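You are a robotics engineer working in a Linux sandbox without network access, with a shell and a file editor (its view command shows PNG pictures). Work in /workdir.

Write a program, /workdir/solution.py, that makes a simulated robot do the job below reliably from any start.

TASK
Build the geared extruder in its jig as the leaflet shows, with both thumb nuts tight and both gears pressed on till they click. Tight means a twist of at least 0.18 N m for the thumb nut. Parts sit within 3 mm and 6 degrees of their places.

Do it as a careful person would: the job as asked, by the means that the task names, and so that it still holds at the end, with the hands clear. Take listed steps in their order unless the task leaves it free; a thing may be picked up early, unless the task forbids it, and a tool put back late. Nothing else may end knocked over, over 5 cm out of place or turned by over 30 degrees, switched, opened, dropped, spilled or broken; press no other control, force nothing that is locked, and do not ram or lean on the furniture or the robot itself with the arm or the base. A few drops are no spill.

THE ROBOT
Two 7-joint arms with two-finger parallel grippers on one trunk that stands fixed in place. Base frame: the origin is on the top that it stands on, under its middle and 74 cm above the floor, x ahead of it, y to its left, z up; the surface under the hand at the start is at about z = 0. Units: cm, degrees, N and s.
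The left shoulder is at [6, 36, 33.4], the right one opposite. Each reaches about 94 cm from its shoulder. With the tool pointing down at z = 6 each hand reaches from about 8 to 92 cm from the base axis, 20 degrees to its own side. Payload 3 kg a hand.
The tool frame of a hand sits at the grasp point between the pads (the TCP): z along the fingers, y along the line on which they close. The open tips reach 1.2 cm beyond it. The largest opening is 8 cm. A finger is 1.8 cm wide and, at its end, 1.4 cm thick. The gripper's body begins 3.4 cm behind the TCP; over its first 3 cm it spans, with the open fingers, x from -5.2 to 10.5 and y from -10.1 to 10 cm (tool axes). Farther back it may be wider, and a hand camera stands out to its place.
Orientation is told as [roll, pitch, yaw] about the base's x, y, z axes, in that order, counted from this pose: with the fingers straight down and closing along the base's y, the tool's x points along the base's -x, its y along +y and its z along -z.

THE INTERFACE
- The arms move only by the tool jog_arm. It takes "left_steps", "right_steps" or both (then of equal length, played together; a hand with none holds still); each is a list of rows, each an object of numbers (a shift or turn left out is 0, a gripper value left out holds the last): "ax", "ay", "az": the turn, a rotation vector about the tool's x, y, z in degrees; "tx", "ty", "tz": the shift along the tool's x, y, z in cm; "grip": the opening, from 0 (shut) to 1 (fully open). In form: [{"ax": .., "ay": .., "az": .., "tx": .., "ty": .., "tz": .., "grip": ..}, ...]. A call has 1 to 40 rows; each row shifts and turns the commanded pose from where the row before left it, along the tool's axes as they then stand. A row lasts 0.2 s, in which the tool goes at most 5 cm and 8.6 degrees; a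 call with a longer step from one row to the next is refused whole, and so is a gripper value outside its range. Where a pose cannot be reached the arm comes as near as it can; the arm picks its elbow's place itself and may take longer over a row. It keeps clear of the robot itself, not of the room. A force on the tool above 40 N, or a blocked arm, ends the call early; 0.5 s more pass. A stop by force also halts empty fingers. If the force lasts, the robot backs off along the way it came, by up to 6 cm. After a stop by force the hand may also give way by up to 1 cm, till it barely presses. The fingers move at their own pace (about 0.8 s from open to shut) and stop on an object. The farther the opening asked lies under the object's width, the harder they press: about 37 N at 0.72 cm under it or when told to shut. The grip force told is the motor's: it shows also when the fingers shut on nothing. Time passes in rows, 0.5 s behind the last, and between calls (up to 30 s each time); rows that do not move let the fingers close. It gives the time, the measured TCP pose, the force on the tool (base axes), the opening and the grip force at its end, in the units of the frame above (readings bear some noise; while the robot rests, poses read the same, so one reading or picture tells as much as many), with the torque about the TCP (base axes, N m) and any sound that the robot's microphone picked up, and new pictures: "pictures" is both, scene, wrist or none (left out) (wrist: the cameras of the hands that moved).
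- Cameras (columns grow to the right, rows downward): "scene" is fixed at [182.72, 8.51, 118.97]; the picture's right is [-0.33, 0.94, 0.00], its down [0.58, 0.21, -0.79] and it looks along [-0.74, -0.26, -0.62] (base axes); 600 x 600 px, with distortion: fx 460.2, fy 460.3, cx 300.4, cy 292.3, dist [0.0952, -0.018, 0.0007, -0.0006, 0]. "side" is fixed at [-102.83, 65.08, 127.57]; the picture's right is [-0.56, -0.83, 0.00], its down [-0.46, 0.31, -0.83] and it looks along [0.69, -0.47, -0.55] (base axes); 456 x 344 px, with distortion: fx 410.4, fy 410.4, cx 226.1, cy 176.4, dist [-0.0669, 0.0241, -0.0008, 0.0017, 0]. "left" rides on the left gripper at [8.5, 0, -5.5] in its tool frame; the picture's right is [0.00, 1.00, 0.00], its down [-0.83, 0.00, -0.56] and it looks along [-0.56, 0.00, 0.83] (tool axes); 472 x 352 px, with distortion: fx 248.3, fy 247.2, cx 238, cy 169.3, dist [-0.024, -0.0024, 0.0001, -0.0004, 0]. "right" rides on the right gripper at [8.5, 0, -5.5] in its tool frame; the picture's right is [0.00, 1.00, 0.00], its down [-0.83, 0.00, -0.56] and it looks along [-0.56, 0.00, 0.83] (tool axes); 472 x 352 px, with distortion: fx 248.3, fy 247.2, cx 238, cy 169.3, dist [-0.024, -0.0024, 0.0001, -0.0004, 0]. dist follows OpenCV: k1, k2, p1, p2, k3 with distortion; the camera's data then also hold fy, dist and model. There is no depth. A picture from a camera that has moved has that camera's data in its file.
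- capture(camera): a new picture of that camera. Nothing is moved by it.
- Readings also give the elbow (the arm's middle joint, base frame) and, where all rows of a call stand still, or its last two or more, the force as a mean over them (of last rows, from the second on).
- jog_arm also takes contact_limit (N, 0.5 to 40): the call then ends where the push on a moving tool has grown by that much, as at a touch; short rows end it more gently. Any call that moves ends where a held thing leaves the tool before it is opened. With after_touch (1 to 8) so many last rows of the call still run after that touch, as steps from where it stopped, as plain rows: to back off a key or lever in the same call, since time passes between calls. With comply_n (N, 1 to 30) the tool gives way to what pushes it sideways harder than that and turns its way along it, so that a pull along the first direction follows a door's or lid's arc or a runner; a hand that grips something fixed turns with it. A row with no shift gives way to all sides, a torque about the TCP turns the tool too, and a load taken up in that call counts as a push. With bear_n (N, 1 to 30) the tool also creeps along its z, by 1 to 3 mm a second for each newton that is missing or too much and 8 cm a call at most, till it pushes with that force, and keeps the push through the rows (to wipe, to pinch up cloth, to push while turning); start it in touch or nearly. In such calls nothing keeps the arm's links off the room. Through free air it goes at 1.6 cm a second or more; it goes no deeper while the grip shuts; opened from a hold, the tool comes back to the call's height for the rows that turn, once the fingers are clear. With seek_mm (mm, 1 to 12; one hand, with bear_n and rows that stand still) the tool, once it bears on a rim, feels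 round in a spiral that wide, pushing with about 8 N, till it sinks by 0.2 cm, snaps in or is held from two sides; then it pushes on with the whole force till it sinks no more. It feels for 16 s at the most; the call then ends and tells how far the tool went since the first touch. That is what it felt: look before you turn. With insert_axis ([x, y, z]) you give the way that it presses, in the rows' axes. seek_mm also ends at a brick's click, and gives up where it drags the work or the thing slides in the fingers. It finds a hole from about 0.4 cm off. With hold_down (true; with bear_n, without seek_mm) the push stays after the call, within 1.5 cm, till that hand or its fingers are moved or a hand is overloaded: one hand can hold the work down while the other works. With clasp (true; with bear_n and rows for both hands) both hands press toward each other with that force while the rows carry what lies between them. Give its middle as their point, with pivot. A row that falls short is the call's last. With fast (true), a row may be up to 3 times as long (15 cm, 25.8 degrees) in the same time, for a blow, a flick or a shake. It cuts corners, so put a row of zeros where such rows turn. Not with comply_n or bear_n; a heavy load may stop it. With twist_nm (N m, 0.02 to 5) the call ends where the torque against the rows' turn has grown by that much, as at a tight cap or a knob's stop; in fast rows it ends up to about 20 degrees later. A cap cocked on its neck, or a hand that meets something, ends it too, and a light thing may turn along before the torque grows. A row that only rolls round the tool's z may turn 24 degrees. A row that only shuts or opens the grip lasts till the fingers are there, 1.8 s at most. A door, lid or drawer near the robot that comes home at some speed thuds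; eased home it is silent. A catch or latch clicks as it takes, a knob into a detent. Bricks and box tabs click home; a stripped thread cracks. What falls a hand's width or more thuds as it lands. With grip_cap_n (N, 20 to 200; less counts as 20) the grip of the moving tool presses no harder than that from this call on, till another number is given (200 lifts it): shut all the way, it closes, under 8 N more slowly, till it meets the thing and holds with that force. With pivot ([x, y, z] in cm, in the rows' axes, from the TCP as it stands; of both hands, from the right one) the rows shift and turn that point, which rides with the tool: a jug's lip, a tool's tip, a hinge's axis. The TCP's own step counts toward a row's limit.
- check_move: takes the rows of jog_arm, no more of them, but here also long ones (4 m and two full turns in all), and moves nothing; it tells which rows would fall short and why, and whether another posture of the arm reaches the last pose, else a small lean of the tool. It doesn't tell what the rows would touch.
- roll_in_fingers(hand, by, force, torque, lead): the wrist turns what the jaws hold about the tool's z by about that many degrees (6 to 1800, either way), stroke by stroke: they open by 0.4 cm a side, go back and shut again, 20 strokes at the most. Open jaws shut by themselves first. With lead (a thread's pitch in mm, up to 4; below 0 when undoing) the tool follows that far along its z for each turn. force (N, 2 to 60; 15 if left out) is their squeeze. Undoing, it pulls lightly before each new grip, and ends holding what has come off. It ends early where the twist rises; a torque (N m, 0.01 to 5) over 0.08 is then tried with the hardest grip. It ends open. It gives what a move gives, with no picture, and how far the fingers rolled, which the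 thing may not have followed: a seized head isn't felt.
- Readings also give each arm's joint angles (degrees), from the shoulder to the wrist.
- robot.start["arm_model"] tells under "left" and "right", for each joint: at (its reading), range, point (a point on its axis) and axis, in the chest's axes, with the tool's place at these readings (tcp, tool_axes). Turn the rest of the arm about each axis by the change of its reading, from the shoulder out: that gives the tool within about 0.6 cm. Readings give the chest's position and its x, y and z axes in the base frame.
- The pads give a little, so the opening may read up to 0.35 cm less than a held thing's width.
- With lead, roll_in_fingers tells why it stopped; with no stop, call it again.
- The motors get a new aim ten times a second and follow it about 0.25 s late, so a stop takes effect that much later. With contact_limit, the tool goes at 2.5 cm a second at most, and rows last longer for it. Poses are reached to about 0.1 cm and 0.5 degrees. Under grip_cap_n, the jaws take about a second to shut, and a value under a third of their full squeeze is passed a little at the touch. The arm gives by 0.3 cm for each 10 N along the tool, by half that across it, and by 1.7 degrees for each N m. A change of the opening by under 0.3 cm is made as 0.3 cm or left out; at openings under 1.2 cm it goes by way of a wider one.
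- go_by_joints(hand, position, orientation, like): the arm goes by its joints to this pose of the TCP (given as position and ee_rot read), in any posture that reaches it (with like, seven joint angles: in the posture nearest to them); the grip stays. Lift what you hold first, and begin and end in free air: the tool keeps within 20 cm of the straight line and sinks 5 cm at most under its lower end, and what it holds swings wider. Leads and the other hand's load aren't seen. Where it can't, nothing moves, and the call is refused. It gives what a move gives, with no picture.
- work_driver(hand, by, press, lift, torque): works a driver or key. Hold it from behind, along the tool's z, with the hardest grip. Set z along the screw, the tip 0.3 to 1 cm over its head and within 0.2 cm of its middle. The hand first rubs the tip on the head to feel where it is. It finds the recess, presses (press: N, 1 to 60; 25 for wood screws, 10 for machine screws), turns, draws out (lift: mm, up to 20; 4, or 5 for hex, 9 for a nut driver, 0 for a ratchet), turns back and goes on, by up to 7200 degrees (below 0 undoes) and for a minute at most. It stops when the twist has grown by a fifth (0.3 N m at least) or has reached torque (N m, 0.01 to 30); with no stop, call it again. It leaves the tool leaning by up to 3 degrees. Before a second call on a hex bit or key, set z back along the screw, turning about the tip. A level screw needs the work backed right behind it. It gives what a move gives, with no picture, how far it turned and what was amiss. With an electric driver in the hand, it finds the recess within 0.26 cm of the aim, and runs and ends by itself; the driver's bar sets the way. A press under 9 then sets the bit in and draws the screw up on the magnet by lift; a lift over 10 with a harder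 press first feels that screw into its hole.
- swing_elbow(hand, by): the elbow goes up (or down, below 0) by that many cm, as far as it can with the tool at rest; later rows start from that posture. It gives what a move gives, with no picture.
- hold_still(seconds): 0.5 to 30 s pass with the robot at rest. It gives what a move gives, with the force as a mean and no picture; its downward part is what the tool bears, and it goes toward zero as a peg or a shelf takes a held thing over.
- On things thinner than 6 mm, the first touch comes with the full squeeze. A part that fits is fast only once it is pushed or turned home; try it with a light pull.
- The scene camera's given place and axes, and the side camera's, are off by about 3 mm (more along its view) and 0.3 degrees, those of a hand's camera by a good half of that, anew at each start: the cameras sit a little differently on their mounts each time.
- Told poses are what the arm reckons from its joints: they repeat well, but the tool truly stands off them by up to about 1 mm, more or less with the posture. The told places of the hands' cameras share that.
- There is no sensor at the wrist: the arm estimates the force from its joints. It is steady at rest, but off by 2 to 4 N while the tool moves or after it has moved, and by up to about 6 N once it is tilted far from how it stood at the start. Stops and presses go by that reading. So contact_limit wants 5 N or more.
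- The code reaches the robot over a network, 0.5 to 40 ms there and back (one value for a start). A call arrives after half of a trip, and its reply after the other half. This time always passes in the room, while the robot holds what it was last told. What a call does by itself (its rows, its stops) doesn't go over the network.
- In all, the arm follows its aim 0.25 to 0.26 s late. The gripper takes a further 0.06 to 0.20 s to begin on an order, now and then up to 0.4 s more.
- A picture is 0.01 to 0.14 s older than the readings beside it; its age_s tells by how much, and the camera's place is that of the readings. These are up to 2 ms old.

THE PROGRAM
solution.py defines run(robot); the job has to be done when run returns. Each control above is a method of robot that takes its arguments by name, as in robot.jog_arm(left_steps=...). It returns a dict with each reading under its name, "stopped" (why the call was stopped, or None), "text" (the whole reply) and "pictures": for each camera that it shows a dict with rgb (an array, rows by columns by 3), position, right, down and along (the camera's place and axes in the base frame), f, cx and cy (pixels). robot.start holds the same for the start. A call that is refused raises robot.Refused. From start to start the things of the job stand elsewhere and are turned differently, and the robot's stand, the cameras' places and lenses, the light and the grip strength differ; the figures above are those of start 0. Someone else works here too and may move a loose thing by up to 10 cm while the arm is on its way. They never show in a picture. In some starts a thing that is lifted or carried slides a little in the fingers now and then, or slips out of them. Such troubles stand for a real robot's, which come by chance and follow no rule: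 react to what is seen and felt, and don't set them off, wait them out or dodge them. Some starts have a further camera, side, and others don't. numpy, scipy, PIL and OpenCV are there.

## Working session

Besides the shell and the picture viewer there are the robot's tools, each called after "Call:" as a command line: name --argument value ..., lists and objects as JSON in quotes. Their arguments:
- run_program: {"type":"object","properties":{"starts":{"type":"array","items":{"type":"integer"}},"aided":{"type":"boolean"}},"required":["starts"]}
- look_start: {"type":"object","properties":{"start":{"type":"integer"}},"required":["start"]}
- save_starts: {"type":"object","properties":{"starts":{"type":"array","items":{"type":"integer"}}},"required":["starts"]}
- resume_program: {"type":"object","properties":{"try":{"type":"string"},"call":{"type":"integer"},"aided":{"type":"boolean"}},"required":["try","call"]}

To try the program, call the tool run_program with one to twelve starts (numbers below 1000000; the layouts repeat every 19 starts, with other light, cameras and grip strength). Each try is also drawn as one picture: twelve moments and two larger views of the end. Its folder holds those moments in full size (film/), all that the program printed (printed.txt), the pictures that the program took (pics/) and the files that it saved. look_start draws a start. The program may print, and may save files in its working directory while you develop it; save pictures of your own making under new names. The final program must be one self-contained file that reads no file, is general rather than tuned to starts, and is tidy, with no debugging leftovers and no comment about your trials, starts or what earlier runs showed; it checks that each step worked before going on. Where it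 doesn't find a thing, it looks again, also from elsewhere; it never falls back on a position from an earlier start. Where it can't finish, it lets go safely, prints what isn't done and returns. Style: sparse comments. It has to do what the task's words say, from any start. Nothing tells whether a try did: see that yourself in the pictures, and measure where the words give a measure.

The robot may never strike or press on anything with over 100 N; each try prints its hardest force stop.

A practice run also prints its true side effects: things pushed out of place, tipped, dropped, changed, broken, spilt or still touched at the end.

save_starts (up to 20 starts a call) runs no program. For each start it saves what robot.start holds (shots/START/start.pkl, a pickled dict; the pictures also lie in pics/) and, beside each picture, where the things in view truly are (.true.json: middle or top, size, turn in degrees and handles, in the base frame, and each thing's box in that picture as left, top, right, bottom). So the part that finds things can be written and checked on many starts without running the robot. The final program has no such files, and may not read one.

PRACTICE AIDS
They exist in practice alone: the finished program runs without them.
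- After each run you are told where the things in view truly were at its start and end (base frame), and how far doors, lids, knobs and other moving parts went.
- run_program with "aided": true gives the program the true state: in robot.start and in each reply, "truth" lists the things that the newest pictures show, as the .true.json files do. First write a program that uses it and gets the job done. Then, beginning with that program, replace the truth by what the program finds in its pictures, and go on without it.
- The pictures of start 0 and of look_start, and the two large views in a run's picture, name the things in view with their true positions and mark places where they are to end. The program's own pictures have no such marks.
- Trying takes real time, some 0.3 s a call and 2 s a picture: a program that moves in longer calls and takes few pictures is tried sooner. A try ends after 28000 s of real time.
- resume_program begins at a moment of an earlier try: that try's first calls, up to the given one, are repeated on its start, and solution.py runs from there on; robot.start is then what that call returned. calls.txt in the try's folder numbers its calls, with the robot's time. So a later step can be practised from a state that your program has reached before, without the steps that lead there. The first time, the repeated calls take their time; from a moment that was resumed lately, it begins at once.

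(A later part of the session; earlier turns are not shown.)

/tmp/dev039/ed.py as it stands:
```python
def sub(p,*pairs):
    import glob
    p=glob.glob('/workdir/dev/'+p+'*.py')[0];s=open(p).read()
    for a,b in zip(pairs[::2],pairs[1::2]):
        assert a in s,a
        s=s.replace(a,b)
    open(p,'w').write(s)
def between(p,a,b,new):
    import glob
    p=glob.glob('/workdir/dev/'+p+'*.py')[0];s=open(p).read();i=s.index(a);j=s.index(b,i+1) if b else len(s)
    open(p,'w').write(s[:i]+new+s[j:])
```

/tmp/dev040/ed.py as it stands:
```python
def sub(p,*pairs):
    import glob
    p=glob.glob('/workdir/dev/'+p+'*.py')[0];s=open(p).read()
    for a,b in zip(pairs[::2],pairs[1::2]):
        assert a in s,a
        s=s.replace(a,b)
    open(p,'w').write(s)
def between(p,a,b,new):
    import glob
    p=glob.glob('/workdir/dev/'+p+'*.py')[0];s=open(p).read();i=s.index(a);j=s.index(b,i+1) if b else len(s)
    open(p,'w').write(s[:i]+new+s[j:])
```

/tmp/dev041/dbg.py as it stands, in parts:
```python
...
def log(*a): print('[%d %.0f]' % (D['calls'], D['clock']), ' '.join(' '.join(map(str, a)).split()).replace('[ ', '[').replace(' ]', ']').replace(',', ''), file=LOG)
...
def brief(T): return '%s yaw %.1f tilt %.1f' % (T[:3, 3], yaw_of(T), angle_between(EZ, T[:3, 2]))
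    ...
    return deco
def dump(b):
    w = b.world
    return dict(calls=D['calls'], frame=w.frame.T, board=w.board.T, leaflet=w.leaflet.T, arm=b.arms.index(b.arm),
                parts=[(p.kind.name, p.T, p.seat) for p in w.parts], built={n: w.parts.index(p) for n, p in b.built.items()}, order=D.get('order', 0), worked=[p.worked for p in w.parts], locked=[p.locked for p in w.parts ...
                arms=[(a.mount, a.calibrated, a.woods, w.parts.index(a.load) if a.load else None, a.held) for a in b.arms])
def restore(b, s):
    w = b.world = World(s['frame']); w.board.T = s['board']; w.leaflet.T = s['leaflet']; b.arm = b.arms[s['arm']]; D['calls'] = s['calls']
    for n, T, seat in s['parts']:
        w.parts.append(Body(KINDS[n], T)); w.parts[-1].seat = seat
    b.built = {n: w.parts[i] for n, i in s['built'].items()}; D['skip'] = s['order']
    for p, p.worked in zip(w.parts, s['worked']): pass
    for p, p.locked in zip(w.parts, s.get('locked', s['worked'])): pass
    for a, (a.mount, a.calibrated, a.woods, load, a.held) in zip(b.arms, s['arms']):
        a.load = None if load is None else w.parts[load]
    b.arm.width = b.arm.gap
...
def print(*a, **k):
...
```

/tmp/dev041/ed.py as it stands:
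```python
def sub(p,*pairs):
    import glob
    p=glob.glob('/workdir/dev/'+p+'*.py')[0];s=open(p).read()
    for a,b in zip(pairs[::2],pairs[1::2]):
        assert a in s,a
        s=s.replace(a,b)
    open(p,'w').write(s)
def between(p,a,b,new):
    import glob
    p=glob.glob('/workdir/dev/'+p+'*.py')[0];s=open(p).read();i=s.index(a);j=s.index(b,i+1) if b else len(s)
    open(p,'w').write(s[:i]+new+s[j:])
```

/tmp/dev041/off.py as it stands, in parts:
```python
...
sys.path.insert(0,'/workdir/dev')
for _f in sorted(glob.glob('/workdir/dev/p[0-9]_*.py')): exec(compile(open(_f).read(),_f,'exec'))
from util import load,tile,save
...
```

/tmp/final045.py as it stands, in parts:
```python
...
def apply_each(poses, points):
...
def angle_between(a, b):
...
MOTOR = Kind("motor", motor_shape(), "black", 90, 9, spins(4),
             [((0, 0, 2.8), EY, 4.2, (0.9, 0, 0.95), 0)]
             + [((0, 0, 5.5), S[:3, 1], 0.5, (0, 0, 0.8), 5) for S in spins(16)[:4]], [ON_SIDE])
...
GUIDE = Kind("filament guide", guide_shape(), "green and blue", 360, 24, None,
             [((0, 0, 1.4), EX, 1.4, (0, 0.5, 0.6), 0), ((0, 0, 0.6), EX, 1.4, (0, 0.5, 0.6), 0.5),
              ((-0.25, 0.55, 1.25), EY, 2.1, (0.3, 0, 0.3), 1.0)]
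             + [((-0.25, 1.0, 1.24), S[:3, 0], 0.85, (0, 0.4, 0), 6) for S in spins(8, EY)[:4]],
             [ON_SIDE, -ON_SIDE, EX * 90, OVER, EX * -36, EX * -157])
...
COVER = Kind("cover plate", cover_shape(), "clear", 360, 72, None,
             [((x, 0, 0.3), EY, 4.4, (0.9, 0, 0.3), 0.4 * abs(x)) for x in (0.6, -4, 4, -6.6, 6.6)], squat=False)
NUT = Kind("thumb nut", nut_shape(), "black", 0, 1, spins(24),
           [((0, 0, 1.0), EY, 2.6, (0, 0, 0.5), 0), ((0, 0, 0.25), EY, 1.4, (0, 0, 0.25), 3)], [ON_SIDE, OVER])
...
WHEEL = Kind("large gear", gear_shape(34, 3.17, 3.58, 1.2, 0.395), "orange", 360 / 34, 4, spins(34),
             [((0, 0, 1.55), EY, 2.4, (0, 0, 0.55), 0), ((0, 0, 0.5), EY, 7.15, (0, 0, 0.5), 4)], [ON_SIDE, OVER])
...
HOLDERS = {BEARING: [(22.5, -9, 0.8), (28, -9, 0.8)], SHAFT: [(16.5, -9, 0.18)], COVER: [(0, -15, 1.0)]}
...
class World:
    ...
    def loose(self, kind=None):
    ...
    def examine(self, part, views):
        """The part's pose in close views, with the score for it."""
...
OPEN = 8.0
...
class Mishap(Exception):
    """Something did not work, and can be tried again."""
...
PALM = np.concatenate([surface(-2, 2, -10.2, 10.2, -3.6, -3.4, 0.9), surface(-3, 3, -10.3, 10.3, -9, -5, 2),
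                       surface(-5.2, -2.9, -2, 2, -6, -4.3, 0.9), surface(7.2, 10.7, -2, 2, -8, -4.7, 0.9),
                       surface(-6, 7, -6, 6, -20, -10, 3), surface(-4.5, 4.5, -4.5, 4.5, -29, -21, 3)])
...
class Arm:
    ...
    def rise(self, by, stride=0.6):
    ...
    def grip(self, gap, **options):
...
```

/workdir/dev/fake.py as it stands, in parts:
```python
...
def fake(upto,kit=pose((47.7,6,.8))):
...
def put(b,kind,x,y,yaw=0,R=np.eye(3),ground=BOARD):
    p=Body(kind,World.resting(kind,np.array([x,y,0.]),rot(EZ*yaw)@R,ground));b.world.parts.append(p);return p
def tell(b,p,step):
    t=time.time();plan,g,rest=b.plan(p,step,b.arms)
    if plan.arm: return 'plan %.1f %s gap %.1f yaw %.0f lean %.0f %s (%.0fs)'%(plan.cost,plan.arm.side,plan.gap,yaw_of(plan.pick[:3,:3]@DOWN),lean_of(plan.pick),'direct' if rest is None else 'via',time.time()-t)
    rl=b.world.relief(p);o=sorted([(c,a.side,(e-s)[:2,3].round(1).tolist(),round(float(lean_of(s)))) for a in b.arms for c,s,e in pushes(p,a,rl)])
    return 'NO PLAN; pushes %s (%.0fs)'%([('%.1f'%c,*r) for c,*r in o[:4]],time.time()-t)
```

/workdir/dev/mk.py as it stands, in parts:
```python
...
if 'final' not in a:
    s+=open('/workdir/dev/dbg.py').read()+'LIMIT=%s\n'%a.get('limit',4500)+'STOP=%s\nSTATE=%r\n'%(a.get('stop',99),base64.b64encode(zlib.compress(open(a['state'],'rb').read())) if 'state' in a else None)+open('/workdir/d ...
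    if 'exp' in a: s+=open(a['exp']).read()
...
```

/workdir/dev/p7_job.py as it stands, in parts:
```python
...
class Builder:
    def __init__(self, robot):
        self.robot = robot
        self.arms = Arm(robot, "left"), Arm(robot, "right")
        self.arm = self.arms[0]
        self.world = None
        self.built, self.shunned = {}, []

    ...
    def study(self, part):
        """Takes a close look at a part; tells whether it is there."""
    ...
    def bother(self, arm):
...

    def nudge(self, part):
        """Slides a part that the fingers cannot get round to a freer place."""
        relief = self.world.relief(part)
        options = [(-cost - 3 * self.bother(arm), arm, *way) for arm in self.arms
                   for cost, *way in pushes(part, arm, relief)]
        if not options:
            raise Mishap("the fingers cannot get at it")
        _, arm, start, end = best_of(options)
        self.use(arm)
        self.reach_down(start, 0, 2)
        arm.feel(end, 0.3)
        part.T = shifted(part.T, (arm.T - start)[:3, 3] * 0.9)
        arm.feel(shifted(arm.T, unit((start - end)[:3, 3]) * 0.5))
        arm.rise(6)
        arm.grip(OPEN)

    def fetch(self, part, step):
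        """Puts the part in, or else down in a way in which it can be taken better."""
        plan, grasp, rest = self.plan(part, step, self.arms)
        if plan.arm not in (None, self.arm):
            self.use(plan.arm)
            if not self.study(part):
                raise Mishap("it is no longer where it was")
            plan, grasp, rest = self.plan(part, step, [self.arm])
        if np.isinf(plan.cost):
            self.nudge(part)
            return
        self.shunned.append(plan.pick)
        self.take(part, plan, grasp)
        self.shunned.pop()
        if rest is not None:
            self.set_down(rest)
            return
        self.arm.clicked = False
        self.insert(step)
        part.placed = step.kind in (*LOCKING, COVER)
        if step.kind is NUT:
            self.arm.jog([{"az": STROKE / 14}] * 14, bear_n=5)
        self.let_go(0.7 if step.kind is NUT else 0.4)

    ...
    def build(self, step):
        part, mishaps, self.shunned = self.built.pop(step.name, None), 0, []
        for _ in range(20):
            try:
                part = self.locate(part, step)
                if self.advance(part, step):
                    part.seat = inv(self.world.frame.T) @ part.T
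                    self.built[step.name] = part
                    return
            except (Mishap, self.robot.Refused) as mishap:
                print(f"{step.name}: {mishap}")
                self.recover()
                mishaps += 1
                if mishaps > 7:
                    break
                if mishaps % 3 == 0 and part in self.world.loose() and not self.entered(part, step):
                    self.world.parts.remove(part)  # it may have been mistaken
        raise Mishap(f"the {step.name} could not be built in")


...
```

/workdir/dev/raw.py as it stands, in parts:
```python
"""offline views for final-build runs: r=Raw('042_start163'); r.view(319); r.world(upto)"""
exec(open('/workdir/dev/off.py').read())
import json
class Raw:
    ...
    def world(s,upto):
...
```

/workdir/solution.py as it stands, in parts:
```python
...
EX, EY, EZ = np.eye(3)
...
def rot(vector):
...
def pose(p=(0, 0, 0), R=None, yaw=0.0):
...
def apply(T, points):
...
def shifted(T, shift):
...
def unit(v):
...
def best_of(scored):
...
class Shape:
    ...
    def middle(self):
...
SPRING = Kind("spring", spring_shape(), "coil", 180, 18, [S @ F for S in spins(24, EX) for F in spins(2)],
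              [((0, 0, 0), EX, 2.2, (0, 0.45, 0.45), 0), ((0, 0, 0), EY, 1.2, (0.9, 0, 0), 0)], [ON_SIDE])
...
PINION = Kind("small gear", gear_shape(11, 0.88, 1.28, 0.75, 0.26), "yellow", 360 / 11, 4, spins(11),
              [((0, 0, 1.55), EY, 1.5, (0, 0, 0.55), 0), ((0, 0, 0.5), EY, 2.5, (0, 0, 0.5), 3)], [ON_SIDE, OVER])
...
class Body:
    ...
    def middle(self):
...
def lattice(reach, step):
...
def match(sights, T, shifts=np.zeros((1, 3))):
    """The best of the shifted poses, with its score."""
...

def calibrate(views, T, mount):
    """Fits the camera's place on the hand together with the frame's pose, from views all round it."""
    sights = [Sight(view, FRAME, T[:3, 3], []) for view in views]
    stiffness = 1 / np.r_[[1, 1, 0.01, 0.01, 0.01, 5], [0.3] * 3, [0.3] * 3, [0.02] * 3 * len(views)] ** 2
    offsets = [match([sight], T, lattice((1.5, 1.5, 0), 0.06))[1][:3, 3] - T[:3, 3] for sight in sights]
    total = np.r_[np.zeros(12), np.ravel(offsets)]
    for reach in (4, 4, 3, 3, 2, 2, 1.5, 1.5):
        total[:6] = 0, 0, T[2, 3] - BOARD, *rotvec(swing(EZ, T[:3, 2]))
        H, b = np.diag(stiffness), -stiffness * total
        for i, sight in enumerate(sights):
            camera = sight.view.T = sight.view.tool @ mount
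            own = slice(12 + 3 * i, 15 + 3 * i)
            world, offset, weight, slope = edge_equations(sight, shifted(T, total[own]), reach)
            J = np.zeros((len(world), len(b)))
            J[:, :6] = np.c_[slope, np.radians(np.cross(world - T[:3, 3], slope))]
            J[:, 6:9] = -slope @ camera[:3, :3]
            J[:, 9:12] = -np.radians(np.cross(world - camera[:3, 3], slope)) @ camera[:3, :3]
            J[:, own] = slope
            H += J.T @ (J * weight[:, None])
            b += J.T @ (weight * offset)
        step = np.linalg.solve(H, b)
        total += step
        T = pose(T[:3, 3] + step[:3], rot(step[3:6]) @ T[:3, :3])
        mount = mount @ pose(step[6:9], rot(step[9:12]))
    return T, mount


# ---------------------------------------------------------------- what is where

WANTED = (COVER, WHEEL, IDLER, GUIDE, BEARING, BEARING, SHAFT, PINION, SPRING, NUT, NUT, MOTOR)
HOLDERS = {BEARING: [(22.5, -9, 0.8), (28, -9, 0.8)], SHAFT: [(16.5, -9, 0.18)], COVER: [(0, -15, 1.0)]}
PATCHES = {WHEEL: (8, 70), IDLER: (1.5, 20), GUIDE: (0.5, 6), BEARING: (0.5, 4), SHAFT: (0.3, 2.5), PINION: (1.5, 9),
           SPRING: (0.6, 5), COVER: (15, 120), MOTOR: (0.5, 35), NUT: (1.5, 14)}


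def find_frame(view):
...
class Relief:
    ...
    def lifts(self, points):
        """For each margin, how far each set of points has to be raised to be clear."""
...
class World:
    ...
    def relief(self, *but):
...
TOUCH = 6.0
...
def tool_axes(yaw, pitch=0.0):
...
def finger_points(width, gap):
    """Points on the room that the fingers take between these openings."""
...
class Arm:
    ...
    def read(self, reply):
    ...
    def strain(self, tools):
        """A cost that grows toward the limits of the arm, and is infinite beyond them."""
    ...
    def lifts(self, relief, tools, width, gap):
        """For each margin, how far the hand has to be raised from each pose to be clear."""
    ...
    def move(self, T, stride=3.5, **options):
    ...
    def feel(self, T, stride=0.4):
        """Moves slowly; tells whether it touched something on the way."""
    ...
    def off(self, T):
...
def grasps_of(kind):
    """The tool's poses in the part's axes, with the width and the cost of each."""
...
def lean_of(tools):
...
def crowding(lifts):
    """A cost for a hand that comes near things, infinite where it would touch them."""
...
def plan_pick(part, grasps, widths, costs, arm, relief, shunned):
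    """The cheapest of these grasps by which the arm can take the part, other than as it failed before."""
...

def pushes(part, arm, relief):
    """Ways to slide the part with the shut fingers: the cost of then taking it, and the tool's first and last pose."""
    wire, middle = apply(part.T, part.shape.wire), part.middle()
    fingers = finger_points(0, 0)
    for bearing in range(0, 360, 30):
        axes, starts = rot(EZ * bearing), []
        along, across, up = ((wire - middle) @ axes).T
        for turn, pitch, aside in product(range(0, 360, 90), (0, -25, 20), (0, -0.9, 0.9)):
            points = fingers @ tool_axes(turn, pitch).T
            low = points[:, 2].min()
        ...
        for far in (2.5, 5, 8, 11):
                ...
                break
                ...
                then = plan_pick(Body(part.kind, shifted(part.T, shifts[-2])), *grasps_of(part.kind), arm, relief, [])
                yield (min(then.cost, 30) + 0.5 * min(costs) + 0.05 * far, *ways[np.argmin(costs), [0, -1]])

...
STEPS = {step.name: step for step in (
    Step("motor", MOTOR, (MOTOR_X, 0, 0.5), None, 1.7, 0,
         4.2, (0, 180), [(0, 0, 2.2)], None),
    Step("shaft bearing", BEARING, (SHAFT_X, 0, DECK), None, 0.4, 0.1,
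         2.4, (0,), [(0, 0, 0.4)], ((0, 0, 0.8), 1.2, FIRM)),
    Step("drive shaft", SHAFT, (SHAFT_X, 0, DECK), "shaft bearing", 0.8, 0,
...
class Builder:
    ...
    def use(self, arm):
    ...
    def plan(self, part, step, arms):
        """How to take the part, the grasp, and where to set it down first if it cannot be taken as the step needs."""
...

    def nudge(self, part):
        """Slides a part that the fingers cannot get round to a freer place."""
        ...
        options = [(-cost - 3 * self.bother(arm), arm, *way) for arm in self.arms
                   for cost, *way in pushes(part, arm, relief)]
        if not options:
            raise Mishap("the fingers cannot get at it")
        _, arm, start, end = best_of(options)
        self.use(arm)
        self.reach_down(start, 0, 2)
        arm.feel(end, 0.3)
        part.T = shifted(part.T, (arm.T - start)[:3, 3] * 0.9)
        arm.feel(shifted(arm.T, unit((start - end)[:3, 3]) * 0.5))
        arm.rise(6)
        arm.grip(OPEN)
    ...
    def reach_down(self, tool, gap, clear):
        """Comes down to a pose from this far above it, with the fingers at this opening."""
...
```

```bash
cd /workdir && mkdir -p dev/bak049 && cp dev/p[0-9]_*.py dev/bak049/ && grep -ln "^def calibrate\|^def pushes\|def nudge" dev/p[0-9]_*.py && python3 - <<'E'
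exec(open('dev/ed.py').read())
import glob
P=lambda key:[f.split('/')[-1][:2] for f in glob.glob('dev/p[0-9]_*.py') if key in open(f).read()][0]
sub(P('def calibrate(views'),
'''def calibrate(views, T, mount):
    """Fits the camera's place on the hand together with the frame's pose, from views all round it."""
''','''def fit_mount(views, T, mount):
    """Fits the camera's place on the hand together with the frame's pose; gives the score and both."""
    for view in views:
        view.T = view.tool @ mount
''',
'''        mount = mount @ pose(step[6:9], rot(step[9:12]))
    return T, mount
''','''        mount = mount @ pose(step[6:9], rot(step[9:12]))
    return np.mean([match([sight], T, lattice((0.1, 0.1, 0), 0.05))[0] for sight in sights]), T, mount


def calibrate(views, T, mount):
    """The frame's pose and the camera's place, from views all round it; the camera may sit well off along its view."""
    fits = [fit_mount(views, T, mount @ pose(EZ * depth)) for depth in (0, -0.35, 0.35, -0.7, 0.7, -1.05, 1.05)]
    _, T, mount = best_of((score - 0.002 * i, *fit) for i, (score, *fit) in enumerate(fits))
    for view in views:
        view.T = view.tool @ mount
    return T, mount
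''')
between(P('def pushes'),'def pushes(',None if False else '                yield (min(then.cost','''def slide_starts(part, axes):
    """Where the shut fingers can begin to slide the part along the first axis, behind it or on its top, with the costs."""
    wire, fingers, starts = (apply(part.T, part.shape.wire) - part.middle()) @ axes, finger_points(0, 0), []
    along, across, up = wire.T
    for turn, pitch, aside in product(range(0, 360, 90), (0, -25, 20), (0, -0.9, 0.9)):
        points = fingers @ tool_axes(turn, pitch).T
        low = points[:, 2].min()
        nose = points[points[:, 2] < low + np.ptp(up), 0].max()
        place = along[np.abs(across - aside) < 1.7].min(initial=0) - nose - 0.4, aside, up.min() + 0.2 - low
        starts.append((abs(aside) + abs(pitch) / 50, pose(place, tool_axes(turn, pitch)), False))
    crest = wire[up > up.max() - 0.05].mean(0)
    for turn, offset in product(range(0, 360, 90), lattice((0.55, 0.55, 0), 0.55)):
        starts.append((2 + 2 * np.ptp(up) + offset[0] + abs(offset[1]), pose(crest + offset + EZ * 1.2, tool_axes(turn)), True))
    return [(cost, pose(part.middle(), axes) @ T, on_top) for cost, T, on_top in starts]


def slides(part, arm, relief):
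    """Ways to slide the part: the cost of then taking it, the tool's first and last pose, and whether it bears on top."""
    wire = apply(part.T, part.shape.wire)
    for bearing in range(0, 360, 30):
        axes = rot(EZ * bearing)
        extras, starts, on_top = zip(*slide_starts(part, axes))
        for far in (2.5, 5, 8, 11):
            shifts = np.arange(0, far + 0.6, 0.5)[:, None] * axes[:, 0]
            if relief.lifts(wire + shifts[2:-1, None])[0].max() > 0.3:
                break
            ways = np.array([[shifted(T, s) for s in shifts] for T in starts])
            costs = np.add(extras, [np.max(arm.strain(way) + crowding(arm.lifts(relief, way, 0, 0))) for way in ways])
            best = costs.argmin()
            if np.isfinite(costs[best]):
                then = plan_pick(Body(part.kind, shifted(part.T, shifts[-2])), *grasps_of(part.kind), arm, relief, [])
''')
sub(P('def slides'),'yield (min(then.cost, 30) + 0.5 * min(costs) + 0.05 * far, *ways[np.argmin(costs), [0, -1]])',
 'yield min(then.cost, 30) + 0.5 * costs[best] + 0.05 * far, *ways[best, [0, -1]], on_top[best]')
sub(P('def nudge'),'in pushes(part, arm, relief)]','in slides(part, arm, relief)]',
'''        _, arm, start, end = best_of(options)
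        self.use(arm)
        self.reach_down(start, 0, 2)
        arm.feel(end, 0.3)
        part.T = shifted(part.T, (arm.T - start)[:3, 3] * 0.9)
        arm.feel(shifted(arm.T, unit((start - end)[:3, 3]) * 0.5))
''','''        _, arm, start, end, on_top = best_of(options)
        self.use(arm)
        self.reach_down(shifted(start, EZ * 0.6 * on_top), 0, 2)
        if on_top:
            arm.feel(shifted(start, -EZ * 0.5), 0.08)
            arm.move(shifted(arm.T, (end - start)[:3, 3]), 0.2, contact_limit=2 * TOUCH)
        else:
            arm.feel(end, 0.3)
        part.T = shifted(part.T, (arm.T - start)[:3, 3] * (0.9, 0.9, 0))
        if not on_top:
            arm.feel(shifted(arm.T, unit((start - end)[:3, 3]) * 0.5))
''')
s=open('dev/fake.py').read().replace("round(float(lean_of(s)))) for a in b.arms for c,s,e in pushes(p,a,rl)","round(float(lean_of(s))),top) for a in b.arms for c,s,e,top in slides(p,a,rl)")
s=s.replace("def tell(b,p,step):\n    t=time.time();plan,g,rest=b.plan(p,step,b.arms)\n    if plan.arm:","def tell(b,p,step,only=False):\n    t=time.time();plan,g,rest=(None,)*3 if only else b.plan(p,step,b.arms)\n    if plan and plan.arm:")
open('dev/fake.py','w').write(s)
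E
sed -n '/^def best_of/,/^$/p' solution.py
cat > /tmp/t217c.py <<'E'
exec(open('dev/off.py').read());exec(open('dev/fake.py').read())
for x,y,a in ((45.8,10.8,0),(48,9.65,0),(50.16,9.92,-26),(46.2,9.55,0)):
    b=fake('spring');put(b,PINION,39.1,13.8);p=put(b,SPRING,x,y,a);print(x,y,tell(b,p,STEPS['spring'],True),flush=True)
E
timeout 500 python3 /tmp/t217c.py
```

```text
dev/p3_vision.py
dev/p6_plan.py
dev/p7_job.py
def best_of(scored):
    return max(scored, key=lambda item: item[0], default=(0.0, None))

45.8 10.8 NO PLAN; pushes [('1.8', 'right', [5.5, 0.0], 0, False), ('2.0', 'right', [8.5, 0.0], 0, False), ('2.1', 'right', [11.5, 0.0], 0, False), ('3.6', 'right', [3.0, 0.0], 0, False)] (11s)
48 9.65 NO PLAN; pushes [('5.0', 'right', [3.0, 0.0], 0, True)] (8s)
50.16 9.92 NO PLAN; pushes [('3.1', 'right', [0.0, 11.5], 0, True), ('3.2', 'right', [0.0, 8.5], 0, True), ('3.5', 'right', [0.0, 3.0], 0, True), ('3.6', 'right', [0.0, 5.5], 0, True)] (25s)
46.2 9.55 NO PLAN; pushes [] (4s)
```

```bash
cd /workdir && cat > /tmp/mk217.py <<'E'
exec(open('dev/raw.py').read());exec(open('dev/fake.py').read())
import time
t=time.time();r=Raw('049_start217');print('cal %.0fs'%(time.time()-t),brief(r.T),brief(r.Tr),r.mount['left'][:3,3],r.mount['right'][:3,3])
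src=open('dev/dbg.py').read();D=dict(calls=0,order=6);exec(src[src.index('def dump'):src.index('def restore')])
for tag,(x,y) in (('a',(45.7,10.8)),('b',(48,9.7))):
    b=fake('spring',r.Tr);put(b,PINION,39.1,13.8);put(b,SPRING,x,y);put(b,GUIDE,54.7,-3.8,141);put(b,NUT,37.2,-13.2);put(b,NUT,38.4,-2.1);put(b,WHEEL,17.1,2.8)
    b.world.parts.append(Body(COVER,r.Tr@pose(HOLDERS[COVER][0])));b.arm=b.arms[1]
    for a in b.arms: a.mount=r.mount[a.side];a.woods=[r.wood[a.side]]
    pickle.dump(dump(b),open('/tmp/s217%s.pkl'%tag,'wb'))
r=Raw('049_start216');print(r.mount['right'][:3,3]);w=World(r.Tr);b=Body(MOTOR,pose((84.17,-6.6,.57),rot(EZ*60)));w.parts=[b]
for ns in ((43,46),(54,56),(133,135),(189,192)):
    sc,T=w.examine(b,[r.view(n) for n in ns]);print(ns,'%.2f'%sc,brief(T),apply(T,MOTOR.shape.middle()))
E
python3 /tmp/mk217.py
```

```text
cal 4s [47.67  5.96  0.79] yaw -0.0 tilt 0.0 [47.74  5.87  0.8 ] yaw -0.0 tilt 0.0 [ 8.43 -0.17 -5.66] [ 8.41 -0.11 -5.63]
[ 8.95 -0.22 -6.36]
(43, 46) 0.50 [83.99 -6.64  0.59] yaw 63.7 tilt 13.6 [84.68 -6.95  3.7 ]
(54, 56) 0.58 [84.04 -6.64  0.55] yaw 61.5 tilt 12.9 [84.68 -6.96  3.68]
(133, 135) 0.55 [83.91 -6.81  0.63] yaw 60.2 tilt 13.8 [84.64 -7.03  3.74]
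(189, 192) 0.53 [83.94 -6.63  0.51] yaw 61.7 tilt 13.1 [84.6  -6.95  3.63]
```

```bash
cd /workdir && cat > /tmp/t217d.py <<'E'
exec(open('dev/off.py').read());exec(open('dev/fake.py').read())
b=fake('spring');put(b,PINION,39.1,13.8);p=put(b,SPRING,48,9.65);rl=b.world.relief(p);a=b.arms[1]
for bearing in (0,90):
    axes=rot(EZ*bearing)
    for c,T,top in slide_starts(p,axes):
        if top and T[1,3]>10.1 and abs(T[0,1])>.9 and np.isfinite(a.strain(T[None])[0]):
            way=np.array([shifted(T,axes[:,0]*s) for s in np.arange(0,3.1,.5)])
            print(bearing,T[:3,3],'fingers',rl.lifts(apply_each(way,finger_points(0,0)))[1],'palm',rl.lifts(apply_each(way,PALM))[3])
E
python3 /tmp/t217d.py; python3 dev/mk.py state=/tmp/s217b.pkl stop=7
```

```text
0 [47.45 10.2   3.1 ] fingers [-1.1 -1.1 -1.1 -1.1 -1.1 -1.1 -1.1] palm [-1.44 -1.44 -1.44 -1.44 -1.44 -1.44 -1.44]
0 [48.  10.2  3.1] fingers [-1.1 -1.1 -1.1 -1.1 -1.1 -1.1 -1.1] palm [-1.44 -1.44 -1.44 -1.44 -1.44 -1.44 -1.44]
0 [48.55 10.2   3.1 ] fingers [-1.1 -1.1 -1.1 -1.1 -1.1 -1.1 -1.1] palm [-1.44 -1.44 -1.44 -1.44 -1.44 -1.44 -1.44]
90 [48.55 10.2   3.1 ] fingers [-1.1 -1.1 -1.1 -1.1 -1.1 -1.1 -1.1] palm [-1.44 -1.51 -1.51 -1.51 -1.51  0.    0.  ]
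90 [48.  10.2  3.1] fingers [-1.1 -1.1 -1.1 -1.1 -1.1 -1.1 -1.1] palm [-1.44 -1.51 -1.51 -1.51 -1.51  0.    0.  ]
90 [47.45 10.2   3.1 ] fingers [-1.1 -1.1 -1.1 -1.1 -1.1 -1.1 -1.1] palm [-1.44 -1.51 -1.51 -1.51 -1.51  0.    0.  ]
2055 lines
loads; undefined: set()
```

Call:
resume_program --try "049_start217" --call 242

```text
start 217: the program ran to its end; ended at 1137 s after 104 calls; force stops 0; side effects: none; picture: runs/050_start217/film.png
truly, at the start (base frame, cm): extruder motor middle [78.6, 11.4, 4.0], turned 132.0 degrees; sealed bearing middle [75.7, -3.0, 2.0], turned 180.0 degrees; drive shaft middle [64.2, -3.0, 3.4], turned 180.0 degrees; idler arm middle [85.2, -4.9, 1.0], turned 3.0 degrees; sealed bearing middle [70.2, -3.0, 2.0], turned 180.0 degrees; idler spring middle [45.8, 11.0, 1.4], turned 175.0 degrees; filament guide middle [54.7, -3.8, 1.8], turned -39.0 degrees; cover plate middle [47.7, -9.0, 2.1], turned -180.0 degrees; thumb nut middle [37.2, -13.2, 1.6], turned 0.0 degrees; thumb nut middle [38.4, -2.1, 1.6], turned -145.0 degrees; small gear middle [39.1, 13.8, 1.9], turned 11.0 degrees; large gear middle [17.1, 2.8, 1.9], turned 166.0 degrees; extruder leaflet middle [46.3, -31.0, 13.3], turned 179.0 degrees; extruder frame middle [47.7, 6.0, 3.6], turned -180.0 degrees; extruder kit board middle [47.7, -1.5, 1.0], turned -180.0 degrees
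truly, at the end (base frame, cm): extruder motor middle [50.9, 6.0, 4.5], turned 180.0 degrees; sealed bearing middle [44.4, 6.0, 4.2], turned 106.0 degrees; drive shaft middle [46.5, 5.9, 5.5], turned -96.0 degrees; idler arm middle [44.1, 6.7, 4.0], turned 179.0 degrees; sealed bearing middle [46.5, 5.9, 3.4], turned -113.0 degrees; idler spring middle [42.1, 8.0, 3.6], turned -180.0 degrees; filament guide middle [54.7, -3.8, 1.8], turned -39.0 degrees; cover plate middle [47.7, -9.0, 2.1], turned 180.0 degrees; thumb nut middle [37.2, -13.2, 1.6], turned 0.0 degrees; thumb nut middle [38.4, -2.1, 1.6], turned -145.0 degrees; small gear middle [39.1, 13.8, 1.9], turned 11.0 degrees; large gear middle [17.1, 2.8, 1.9], turned 166.0 degrees; extruder frame middle [47.8, 5.9, 3.6], turned 180.0 degrees; extruder kit board middle [47.7, -1.5, 1.0], turned 180.0 degrees; extruder leaflet middle [46.3, -31.0, 13.3], turned 179.0 degrees
built 6
```

```bash
cd /workdir && cut -c1-190 runs/050_start217/log.txt | grep -v "settle\|track" | head -60
```

```text
[0 0] === STEP 6 spring real 606
[0 0] plan NONE
[4 718] examine spring 0.59 [47.88 9.63 1.52] yaw -1.3 tilt 0.0
[4 718] plan NONE
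[4 718] >> nudge
[9 760] TOUCH p [47.85 10.17 3.17] F [0.0 -1.6 1.1] Tz 0.08 gap 0.0
[13 779] plan 0.67 left gap 3.6 yaw -91 lean 0 direct
[18 794] examine spring 0.05 [47.46 17.71 1.1] yaw 135.0 tilt 90.0
[18 794] >> search
[22 806] spot spring 0.59 [47.77 9.71 1.41] yaw -0.0 tilt 7.0
[26 818] examine spring 0.53 [47.87 9.69 1.24] yaw -2.6 tilt 15.0
[26 818] plan NONE
[26 818] >> nudge
[32 868] TOUCH p [47.35 10.24 3.16] F [-0.6 -0.8 0.9] Tz 0.04 gap 0.0
[35 877] plan 6.02 right gap 2.9 yaw 87 lean 0 tips [0. 0.6 -0.4] via [33.73 -7.12 1.35] yaw 0.0 tilt 0.0
[39 890] examine spring 0.58 [47.92 9.74 1.23] yaw -2.2 tilt 15.0
[39 890] plan NONE
[39 890] >> nudge
[44 932] TOUCH p [47.35 10.29 3.18] F [-0.4 0.0 0.7] Tz 0.1 gap 0.0
[47 941] plan 5.13 right gap 2.9 yaw 88 lean 0 tips [0. 0.6 -0.2] via [33.73 -7.12 1.35] yaw 0.0 tilt 0.0
[51 954] examine spring 0.54 [47.91 9.74 1.24] yaw -2.3 tilt 15.0
[51 954] plan NONE
[51 954] >> nudge
[56 996] TOUCH p [47.4 10.27 3.17] F [-0.6 -0.1 0.8] Tz 0.06 gap 0.0
[59 1005] plan 5.33 right gap 2.9 yaw 88 lean 15 tips [0. 0.3 0.] via [33.73 -7.12 1.35] yaw 0.0 tilt 0.0
[63 1018] examine spring 0.57 [47.98 9.72 1.37] yaw -6.2 tilt 0.0
[63 1018] plan 9.24 right gap 2.9 yaw 84 lean 30 tips [-0. 0.6 0.2] via [32.73 -6.12 1.35] yaw 0.0 tilt 0.0
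[72 1060] load gap 2.08 score 0.40 change [0. -0.02 0.28] [0. -10. -0.01]
[72 1060] >> set_down
[74 1067] load gap 2.08 score 0.51 change [-0.01 -0.05 -0.] [0. 10. -0.01]
[79 1077] plan 0.64 left gap 3.6 yaw -90 lean 0 direct
[84 1092] swin {'hand': 'left' 'by': 30} p [32.22 -6.26 7.47] F [-0.6 1.5 -1.7] Tz -0.13 gap 8.0
[85 1093] examine spring 0.64 [32.58 -6.49 1.27] yaw -2.1 tilt 15.0
[85 1093] plan 0.04 left gap 3.6 yaw -92 lean 0 direct
[93 1114] load gap 2.12 score 0.44 change [-0.05 0.01 -0.] [0. -0. -0.01]
[95 1120] load gap 2.12 score 0.50 change [-0.02 0.01 -0.] [0. -0. 0.]
[97 1125] inserted None at [-0.02 -0.08 0.64] yaw 0.0 tilt 0.3
[104 1137] examine spring 0.56 [42.05 8.05 3.58] yaw -0.0 tilt 19.3
[104 1137] MISFIT [0.12 -0.02 10.7] kit [-5.68 2.09 2.78] yaw 0.1 tilt 19.3
[104 1137] PRINT built 6
[104 1137] END real 1844 cpu 915 built 6
```

```bash
cd /workdir && cat > dev/exp_drag.txt <<'E'
def experiment(b):
    arm = b.arm; p = b.world.loose(SPRING)[0]
    def where():
        b.study(p); return p.middle()
    for way, press in (((1.5, 0, 0), 0.22), ((0, 2.0, 0), 0.22), ((0, 2.5, 0), 0.22)):
        m = where(); log('spring at', m)
        start = pose((m[0], max(10.2, m[1] + 0.3 * (way[1] > 0)), 3.1), tool_axes(90))
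        b.reach_down(shifted(start, EZ * 0.6), 0, 2)
        arm.feel(shifted(start, -EZ * 0.5), 0.08)
        arm.move(shifted(arm.T, -EZ * press), 0.08); log('pressed', arm.T[:3, 3], arm.force)
        arm.move(shifted(arm.T, way), 0.2, contact_limit=12); log('dragged', way, arm.T[:3, 3], arm.force)
        arm.rise(6); arm.grip(OPEN)
    log('spring at', where())
E
python3 dev/mk.py state=/tmp/s217b.pkl stop=7 exp=dev/exp_drag.txt
```

```text
2068 lines
loads; undefined: set()
```

Call:
resume_program --try "049_start217" --call 242 --aided true

```text
start 217: the program ran to its end; ended at 802 s after 43 calls; force stops 0; side effects: none; picture: runs/051_start217/film.png
truly, at the start (base frame, cm): extruder motor middle [78.6, 11.4, 4.0], turned 132.0 degrees; sealed bearing middle [75.7, -3.0, 2.0], turned 180.0 degrees; drive shaft middle [64.2, -3.0, 3.4], turned 180.0 degrees; idler arm middle [85.2, -4.9, 1.0], turned 3.0 degrees; sealed bearing middle [70.2, -3.0, 2.0], turned 180.0 degrees; idler spring middle [45.8, 11.0, 1.4], turned 175.0 degrees; filament guide middle [54.7, -3.8, 1.8], turned -39.0 degrees; cover plate middle [47.7, -9.0, 2.1], turned -180.0 degrees; thumb nut middle [37.2, -13.2, 1.6], turned 0.0 degrees; thumb nut middle [38.4, -2.1, 1.6], turned -145.0 degrees; small gear middle [39.1, 13.8, 1.9], turned 11.0 degrees; large gear middle [17.1, 2.8, 1.9], turned 166.0 degrees; extruder leaflet middle [46.3, -31.0, 13.3], turned 179.0 degrees; extruder frame middle [47.7, 6.0, 3.6], turned -180.0 degrees; extruder kit board middle [47.7, -1.5, 1.0], turned -180.0 degrees
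truly, at the end (base frame, cm): extruder motor middle [50.9, 6.1, 4.5], turned 180.0 degrees; sealed bearing middle [44.4, 6.1, 4.2], turned 105.0 degrees; drive shaft middle [46.4, 5.9, 5.5], turned -96.0 degrees; idler arm middle [44.1, 6.8, 4.0], turned 178.0 degrees; sealed bearing middle [46.5, 6.0, 3.4], turned -114.0 degrees; idler spring middle [48.4, 11.4, 1.4], turned 180.0 degrees; filament guide middle [54.7, -3.8, 1.8], turned -39.0 degrees; cover plate middle [47.7, -9.0, 2.1], turned 180.0 degrees; thumb nut middle [37.2, -13.2, 1.6], turned 0.0 degrees; thumb nut middle [38.4, -2.1, 1.6], turned -145.0 degrees; small gear middle [39.1, 13.8, 1.9], turned 11.0 degrees; large gear middle [17.1, 2.8, 1.9], turned 166.0 degrees; extruder frame middle [47.7, 6.0, 3.6], turned 180.0 degrees; extruder kit board middle [47.7, -1.5, 1.0], turned 180.0 degrees; extruder leaflet middle [46.3, -31.0, 13.3], turned 179.0 degrees; blue network lead middle [93.0, 12.8, 0.3]
built 5
```

```bash
cd /workdir; cut -c1-200 runs/051_start217/log.txt | grep -v "settle\|track" | head -60
```

```text
[4 689] examine spring 0.62 [47.87 9.63 1.59] yaw -1.4 tilt 0.0 | true [48.0 9.7 1.4] yaw 178.0 tilt 11 err [-0.13 -0.07 0.19]
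[4 689] spring at [47.87 9.63 1.59]
[9 706] TOUCH p [47.93 10.23 3.16] F [0.2 -1.7 1.8] Tz 0.14 gap 0.0
[10 708] pressed [47.94 10.27 3.15] [-1.2 -2. 6.2]
[11 710] {'contact_limit': 12} TOUCH p [48.38 10.26 3.16] F [0.8 -2.2 3.0] Tz 0.05 gap 0.0
[11 710] dragged (1.5 0 0) [48.38 10.26 3.16] [0.8 -2.2 3.]
[17 726] examine spring 0.53 [48.2 9.7 1.43] yaw 0.7 tilt 90.0 | true [48.4 9.8 1.4] yaw 179.0 tilt 11 err [-0.2 -0.1 0.03]
[17 726] spring at [48.2 9.7 1.43]
[22 746] TOUCH p [48.21 10.24 3.17] F [0.0 -2.2 1.6] Tz 0.08 gap 0.0
[23 748] pressed [48.21 10.28 3.17] [-1.3 -2.9 5.4]
[24 751] dragged (0 2.0 0) [48.18 12.14 2.92] [-0.5 -2.8 0.6]
[30 764] examine spring 0.48 [48.29 10.36 1.45] yaw 1.7 tilt 90.0 | true [48.4 10.5 1.4] yaw 179.0 tilt 56 err [-0.11 -0.14 0.05]
[30 764] spring at [48.29 10.36 1.45]
[35 785] TOUCH p [48.31 10.71 3.15] F [-0.4 -2.2 1.2] Tz 0.07 gap 0.0
[36 787] pressed [48.31 10.72 3.14] [-2.2 -1.6 4.9]
[37 791] dragged (0 2.5 0) [48.28 13.17 2.95] [-1.3 -0.7 0.6]
[43 802] examine spring 0.63 [48.27 11.4 1.31] yaw -0.1 tilt 15.0 | true [48.4 11.4 1.4] yaw 180.0 tilt 146 err [-0.13 -0. -0.09]
[43 802] spring at [48.27 11.4 1.31]
[43 802] PRINT built 5
[43 802] END real 147 cpu 30 built 5
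```

```bash
cd /workdir && python3 - <<'E'
exec(open('dev/ed.py').read())
between('p7','    def nudge(self, part):','    def fetch(self','''    def nudge(self, part):
        """Slides a part that the fingers cannot get round to a freer place."""
        relief, options = self.world.relief(part), []
        for arm in self.arms:
            for cost, start, way, on_top in slides(part, arm, relief):
                again = on_top * sum(angle_between(way, other) < 15 for other in self.dragged)
                options.append((-cost - again - 3 * self.bother(arm), arm, start, way, on_top))
        if not options:
            raise Mishap("the fingers cannot get at it")
        _, arm, start, way, on_top = best_of(options)
        self.use(arm)
        self.reach_down(shifted(start, EZ * 0.6 * on_top), 0, 2)
        if on_top:
            self.dragged.append(way)
            arm.feel(shifted(start, -EZ * 0.4), 0.08)
            arm.move(shifted(arm.T, -EZ * 0.2), 0.08)
            arm.move(shifted(arm.T, way), 0.2, contact_limit=2.5 * TOUCH)
            part.T = shifted(part.T, (arm.T - start)[:3, 3] * (0.6, 0.6, 0))
        else:
            arm.feel(shifted(start, way), 0.3)
            part.T = shifted(part.T, (arm.T - start)[:3, 3] * 0.9)
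            arm.feel(shifted(arm.T, -unit(way) * 0.5))
        arm.rise(6)
        arm.grip(OPEN)

''')
sub('p7','self.built, self.shunned = {}, []','self.built, self.shunned, self.dragged = {}, [], []',
 'part, mishaps, self.shunned = self.built.pop(step.name, None), 0, []','part, mishaps = self.built.pop(step.name, None), 0\n        self.shunned, self.dragged = [], []')
between('p6','def slides(part','                then = plan_pick','''def slides(part, arm, relief):
    """Ways to slide the part: the cost of then taking it, the tool's first pose, its shift, and whether it bears on top."""
    wire = apply(part.T, part.shape.wire)
    for bearing in range(0, 360, 30):
        axes = rot(EZ * bearing)
        extras, starts, on_top = zip(*slide_starts(part, axes))
        for far in (1.5, 2.5, 5, 8, 11):
            shifts = np.arange(0, far + 0.6, 0.5)[:, None] * axes[:, 0]
            if relief.lifts(wire + shifts[2:-1, None])[0].max() > 0.3:
                break
            ways = np.array([[shifted(T, s) for s in shifts] for T in starts])
            costs = np.add(extras, [np.max(arm.strain(way) + crowding(arm.lifts(relief, way, 0, 0))) for way in ways])
            costs += np.where(on_top, 0.6 * far, 6 * (far < 2))
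            best = costs.argmin()
            if np.isfinite(costs[best]):
''')
sub('p6','*ways[best, [0, -1]], on_top[best]','starts[best], shifts[-1], on_top[best]')
s=open('dev/fake.py').read().replace("(e-s)[:2,3].round(1)","e[:2].round(1)");open('dev/fake.py','w').write(s)
E
sed -n '/^def angle_between/,/^$/p' dev/p1*.py; timeout 400 python3 /tmp/t217c.py; python3 dev/mk.py state=/tmp/s217b.pkl stop=7
```

```text
def angle_between(a, b):
    return np.degrees(np.arctan2(norm(np.cross(a, b)), np.dot(a, b)))

45.8 10.8 NO PLAN; pushes [('1.8', 'right', [5.5, 0.0], 0, False), ('2.0', 'right', [8.5, 0.0], 0, False), ('2.1', 'right', [11.5, 0.0], 0, False), ('3.6', 'right', [3.0, 0.0], 0, False)] (31s)
48 9.65 NO PLAN; pushes [('4.9', 'right', [2.0, 0.0], 0, True), ('5.1', 'right', [0.0, 2.0], 0, True), ('5.7', 'right', [3.0, 0.0], 0, True), ('33.7', 'right', [-2.0, 0.0], 0, False)] (28s)
50.16 9.92 NO PLAN; pushes [('4.2', 'right', [0.0, 3.0], 0, True), ('4.8', 'right', [0.0, 2.0], 0, True), ('5.1', 'right', [0.0, 5.5], 0, True), ('5.6', 'right', [0.0, 8.5], 0, True)] (49s)
46.2 9.55 NO PLAN; pushes [] (4s)
2061 lines
loads; undefined: set()
```

Call:
resume_program --try "049_start217" --call 242

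```text
start 217: the program ran to its end; ended at 885 s after 56 calls; force stops 0; side effects: none; picture: runs/052_start217/film.png
truly, at the start (base frame, cm): extruder motor middle [78.6, 11.4, 4.0], turned 132.0 degrees; sealed bearing middle [75.7, -3.0, 2.0], turned 180.0 degrees; drive shaft middle [64.2, -3.0, 3.4], turned 180.0 degrees; idler arm middle [85.2, -4.9, 1.0], turned 3.0 degrees; sealed bearing middle [70.2, -3.0, 2.0], turned 180.0 degrees; idler spring middle [45.8, 11.0, 1.4], turned 175.0 degrees; filament guide middle [54.7, -3.8, 1.8], turned -39.0 degrees; cover plate middle [47.7, -9.0, 2.1], turned -180.0 degrees; thumb nut middle [37.2, -13.2, 1.6], turned 0.0 degrees; thumb nut middle [38.4, -2.1, 1.6], turned -145.0 degrees; small gear middle [39.1, 13.8, 1.9], turned 11.0 degrees; large gear middle [17.1, 2.8, 1.9], turned 166.0 degrees; extruder leaflet middle [46.3, -31.0, 13.3], turned 179.0 degrees; extruder frame middle [47.7, 6.0, 3.6], turned -180.0 degrees; extruder kit board middle [47.7, -1.5, 1.0], turned -180.0 degrees
truly, at the end (base frame, cm): extruder motor middle [50.9, 6.1, 4.5], turned 180.0 degrees; sealed bearing middle [44.4, 6.1, 4.2], turned 105.0 degrees; drive shaft middle [46.4, 5.9, 5.5], turned -96.0 degrees; idler arm middle [44.1, 6.8, 4.0], turned 178.0 degrees; sealed bearing middle [46.5, 6.0, 3.4], turned -114.0 degrees; idler spring middle [42.1, 8.0, 3.6], turned 180.0 degrees; filament guide middle [54.7, -3.8, 1.8], turned -39.0 degrees; cover plate middle [47.7, -9.0, 2.1], turned 180.0 degrees; thumb nut middle [37.2, -13.2, 1.6], turned 0.0 degrees; thumb nut middle [38.4, -2.1, 1.6], turned -145.0 degrees; small gear middle [39.1, 13.8, 1.9], turned 11.0 degrees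; large gear middle [17.1, 2.8, 1.9], turned 166.0 degrees; extruder frame middle [47.7, 6.0, 3.6], turned 180.0 degrees; extruder kit board middle [47.7, -1.5, 1.0], turned 180.0 degrees; extruder leaflet middle [46.3, -31.0, 13.3], turned 179.0 degrees
built 6
```

```bash
cd /workdir; cut -c1-170 runs/052_start217/log.txt | grep -v "settle\|track" | head -60
```

```text
[0 0] === STEP 6 spring real 1
[0 0] plan NONE
[4 718] examine spring 0.60 [47.87 9.64 1.57] yaw -1.4 tilt 0.0
[4 718] plan NONE
[4 718] >> nudge
[13 771] plan 3.45 right gap 3.6 yaw 89 lean 0 tips [0. 0. -0.4] via [32.73 -6.12 1.35] yaw 0.0 tilt 0.0
[17 782] examine spring 0.50 [47.97 10.78 1.38] yaw -0.9 tilt 30.0
[17 782] plan 5.17 right gap 3.6 yaw 89 lean 0 tips [0. 0.6 -0.4] via [32.73 -6.12 1.35] yaw 0.0 tilt 0.0
[25 810] load gap 2.12 score 0.50 change [-0.01 0.02 -0.] [0. 0. 0.01]
[25 810] >> set_down
[27 817] load gap 2.12 score 0.51 change [-0. 0. -0.] [0. 0. -0.]
[29 822] TOUCH p [32.71 -5.61 2.11] F [-0.8 -1.3 0.4] Tz 0.08 gap 2.11
[32 827] plan 0.64 left gap 3.6 yaw -90 lean 0 direct
[37 842] examine spring 0.64 [32.54 -6.01 1.37] yaw 1.4 tilt 15.0
[37 842] plan 0.04 left gap 3.6 yaw -89 lean 0 direct
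[45 862] load gap 2.11 score 0.47 change [-0.04 0. -0.] [0. -0. -0.01]
[47 868] load gap 2.11 score 0.49 change [-0.01 0. -0.] [-0. -0. 0.]
[49 873] inserted None at [0.05 -0.03 0.59] yaw -0.1 tilt 0.2
[56 885] examine spring 0.56 [42.05 7.99 3.76] yaw -1.0 tilt 15.0
[56 885] MISFIT [0.07 0.16 0.73] kit [-5.62 1.93 2.96] yaw -0.7 tilt 15.0
[56 885] PRINT built 6
[56 885] END real 572 cpu 387 built 6
```

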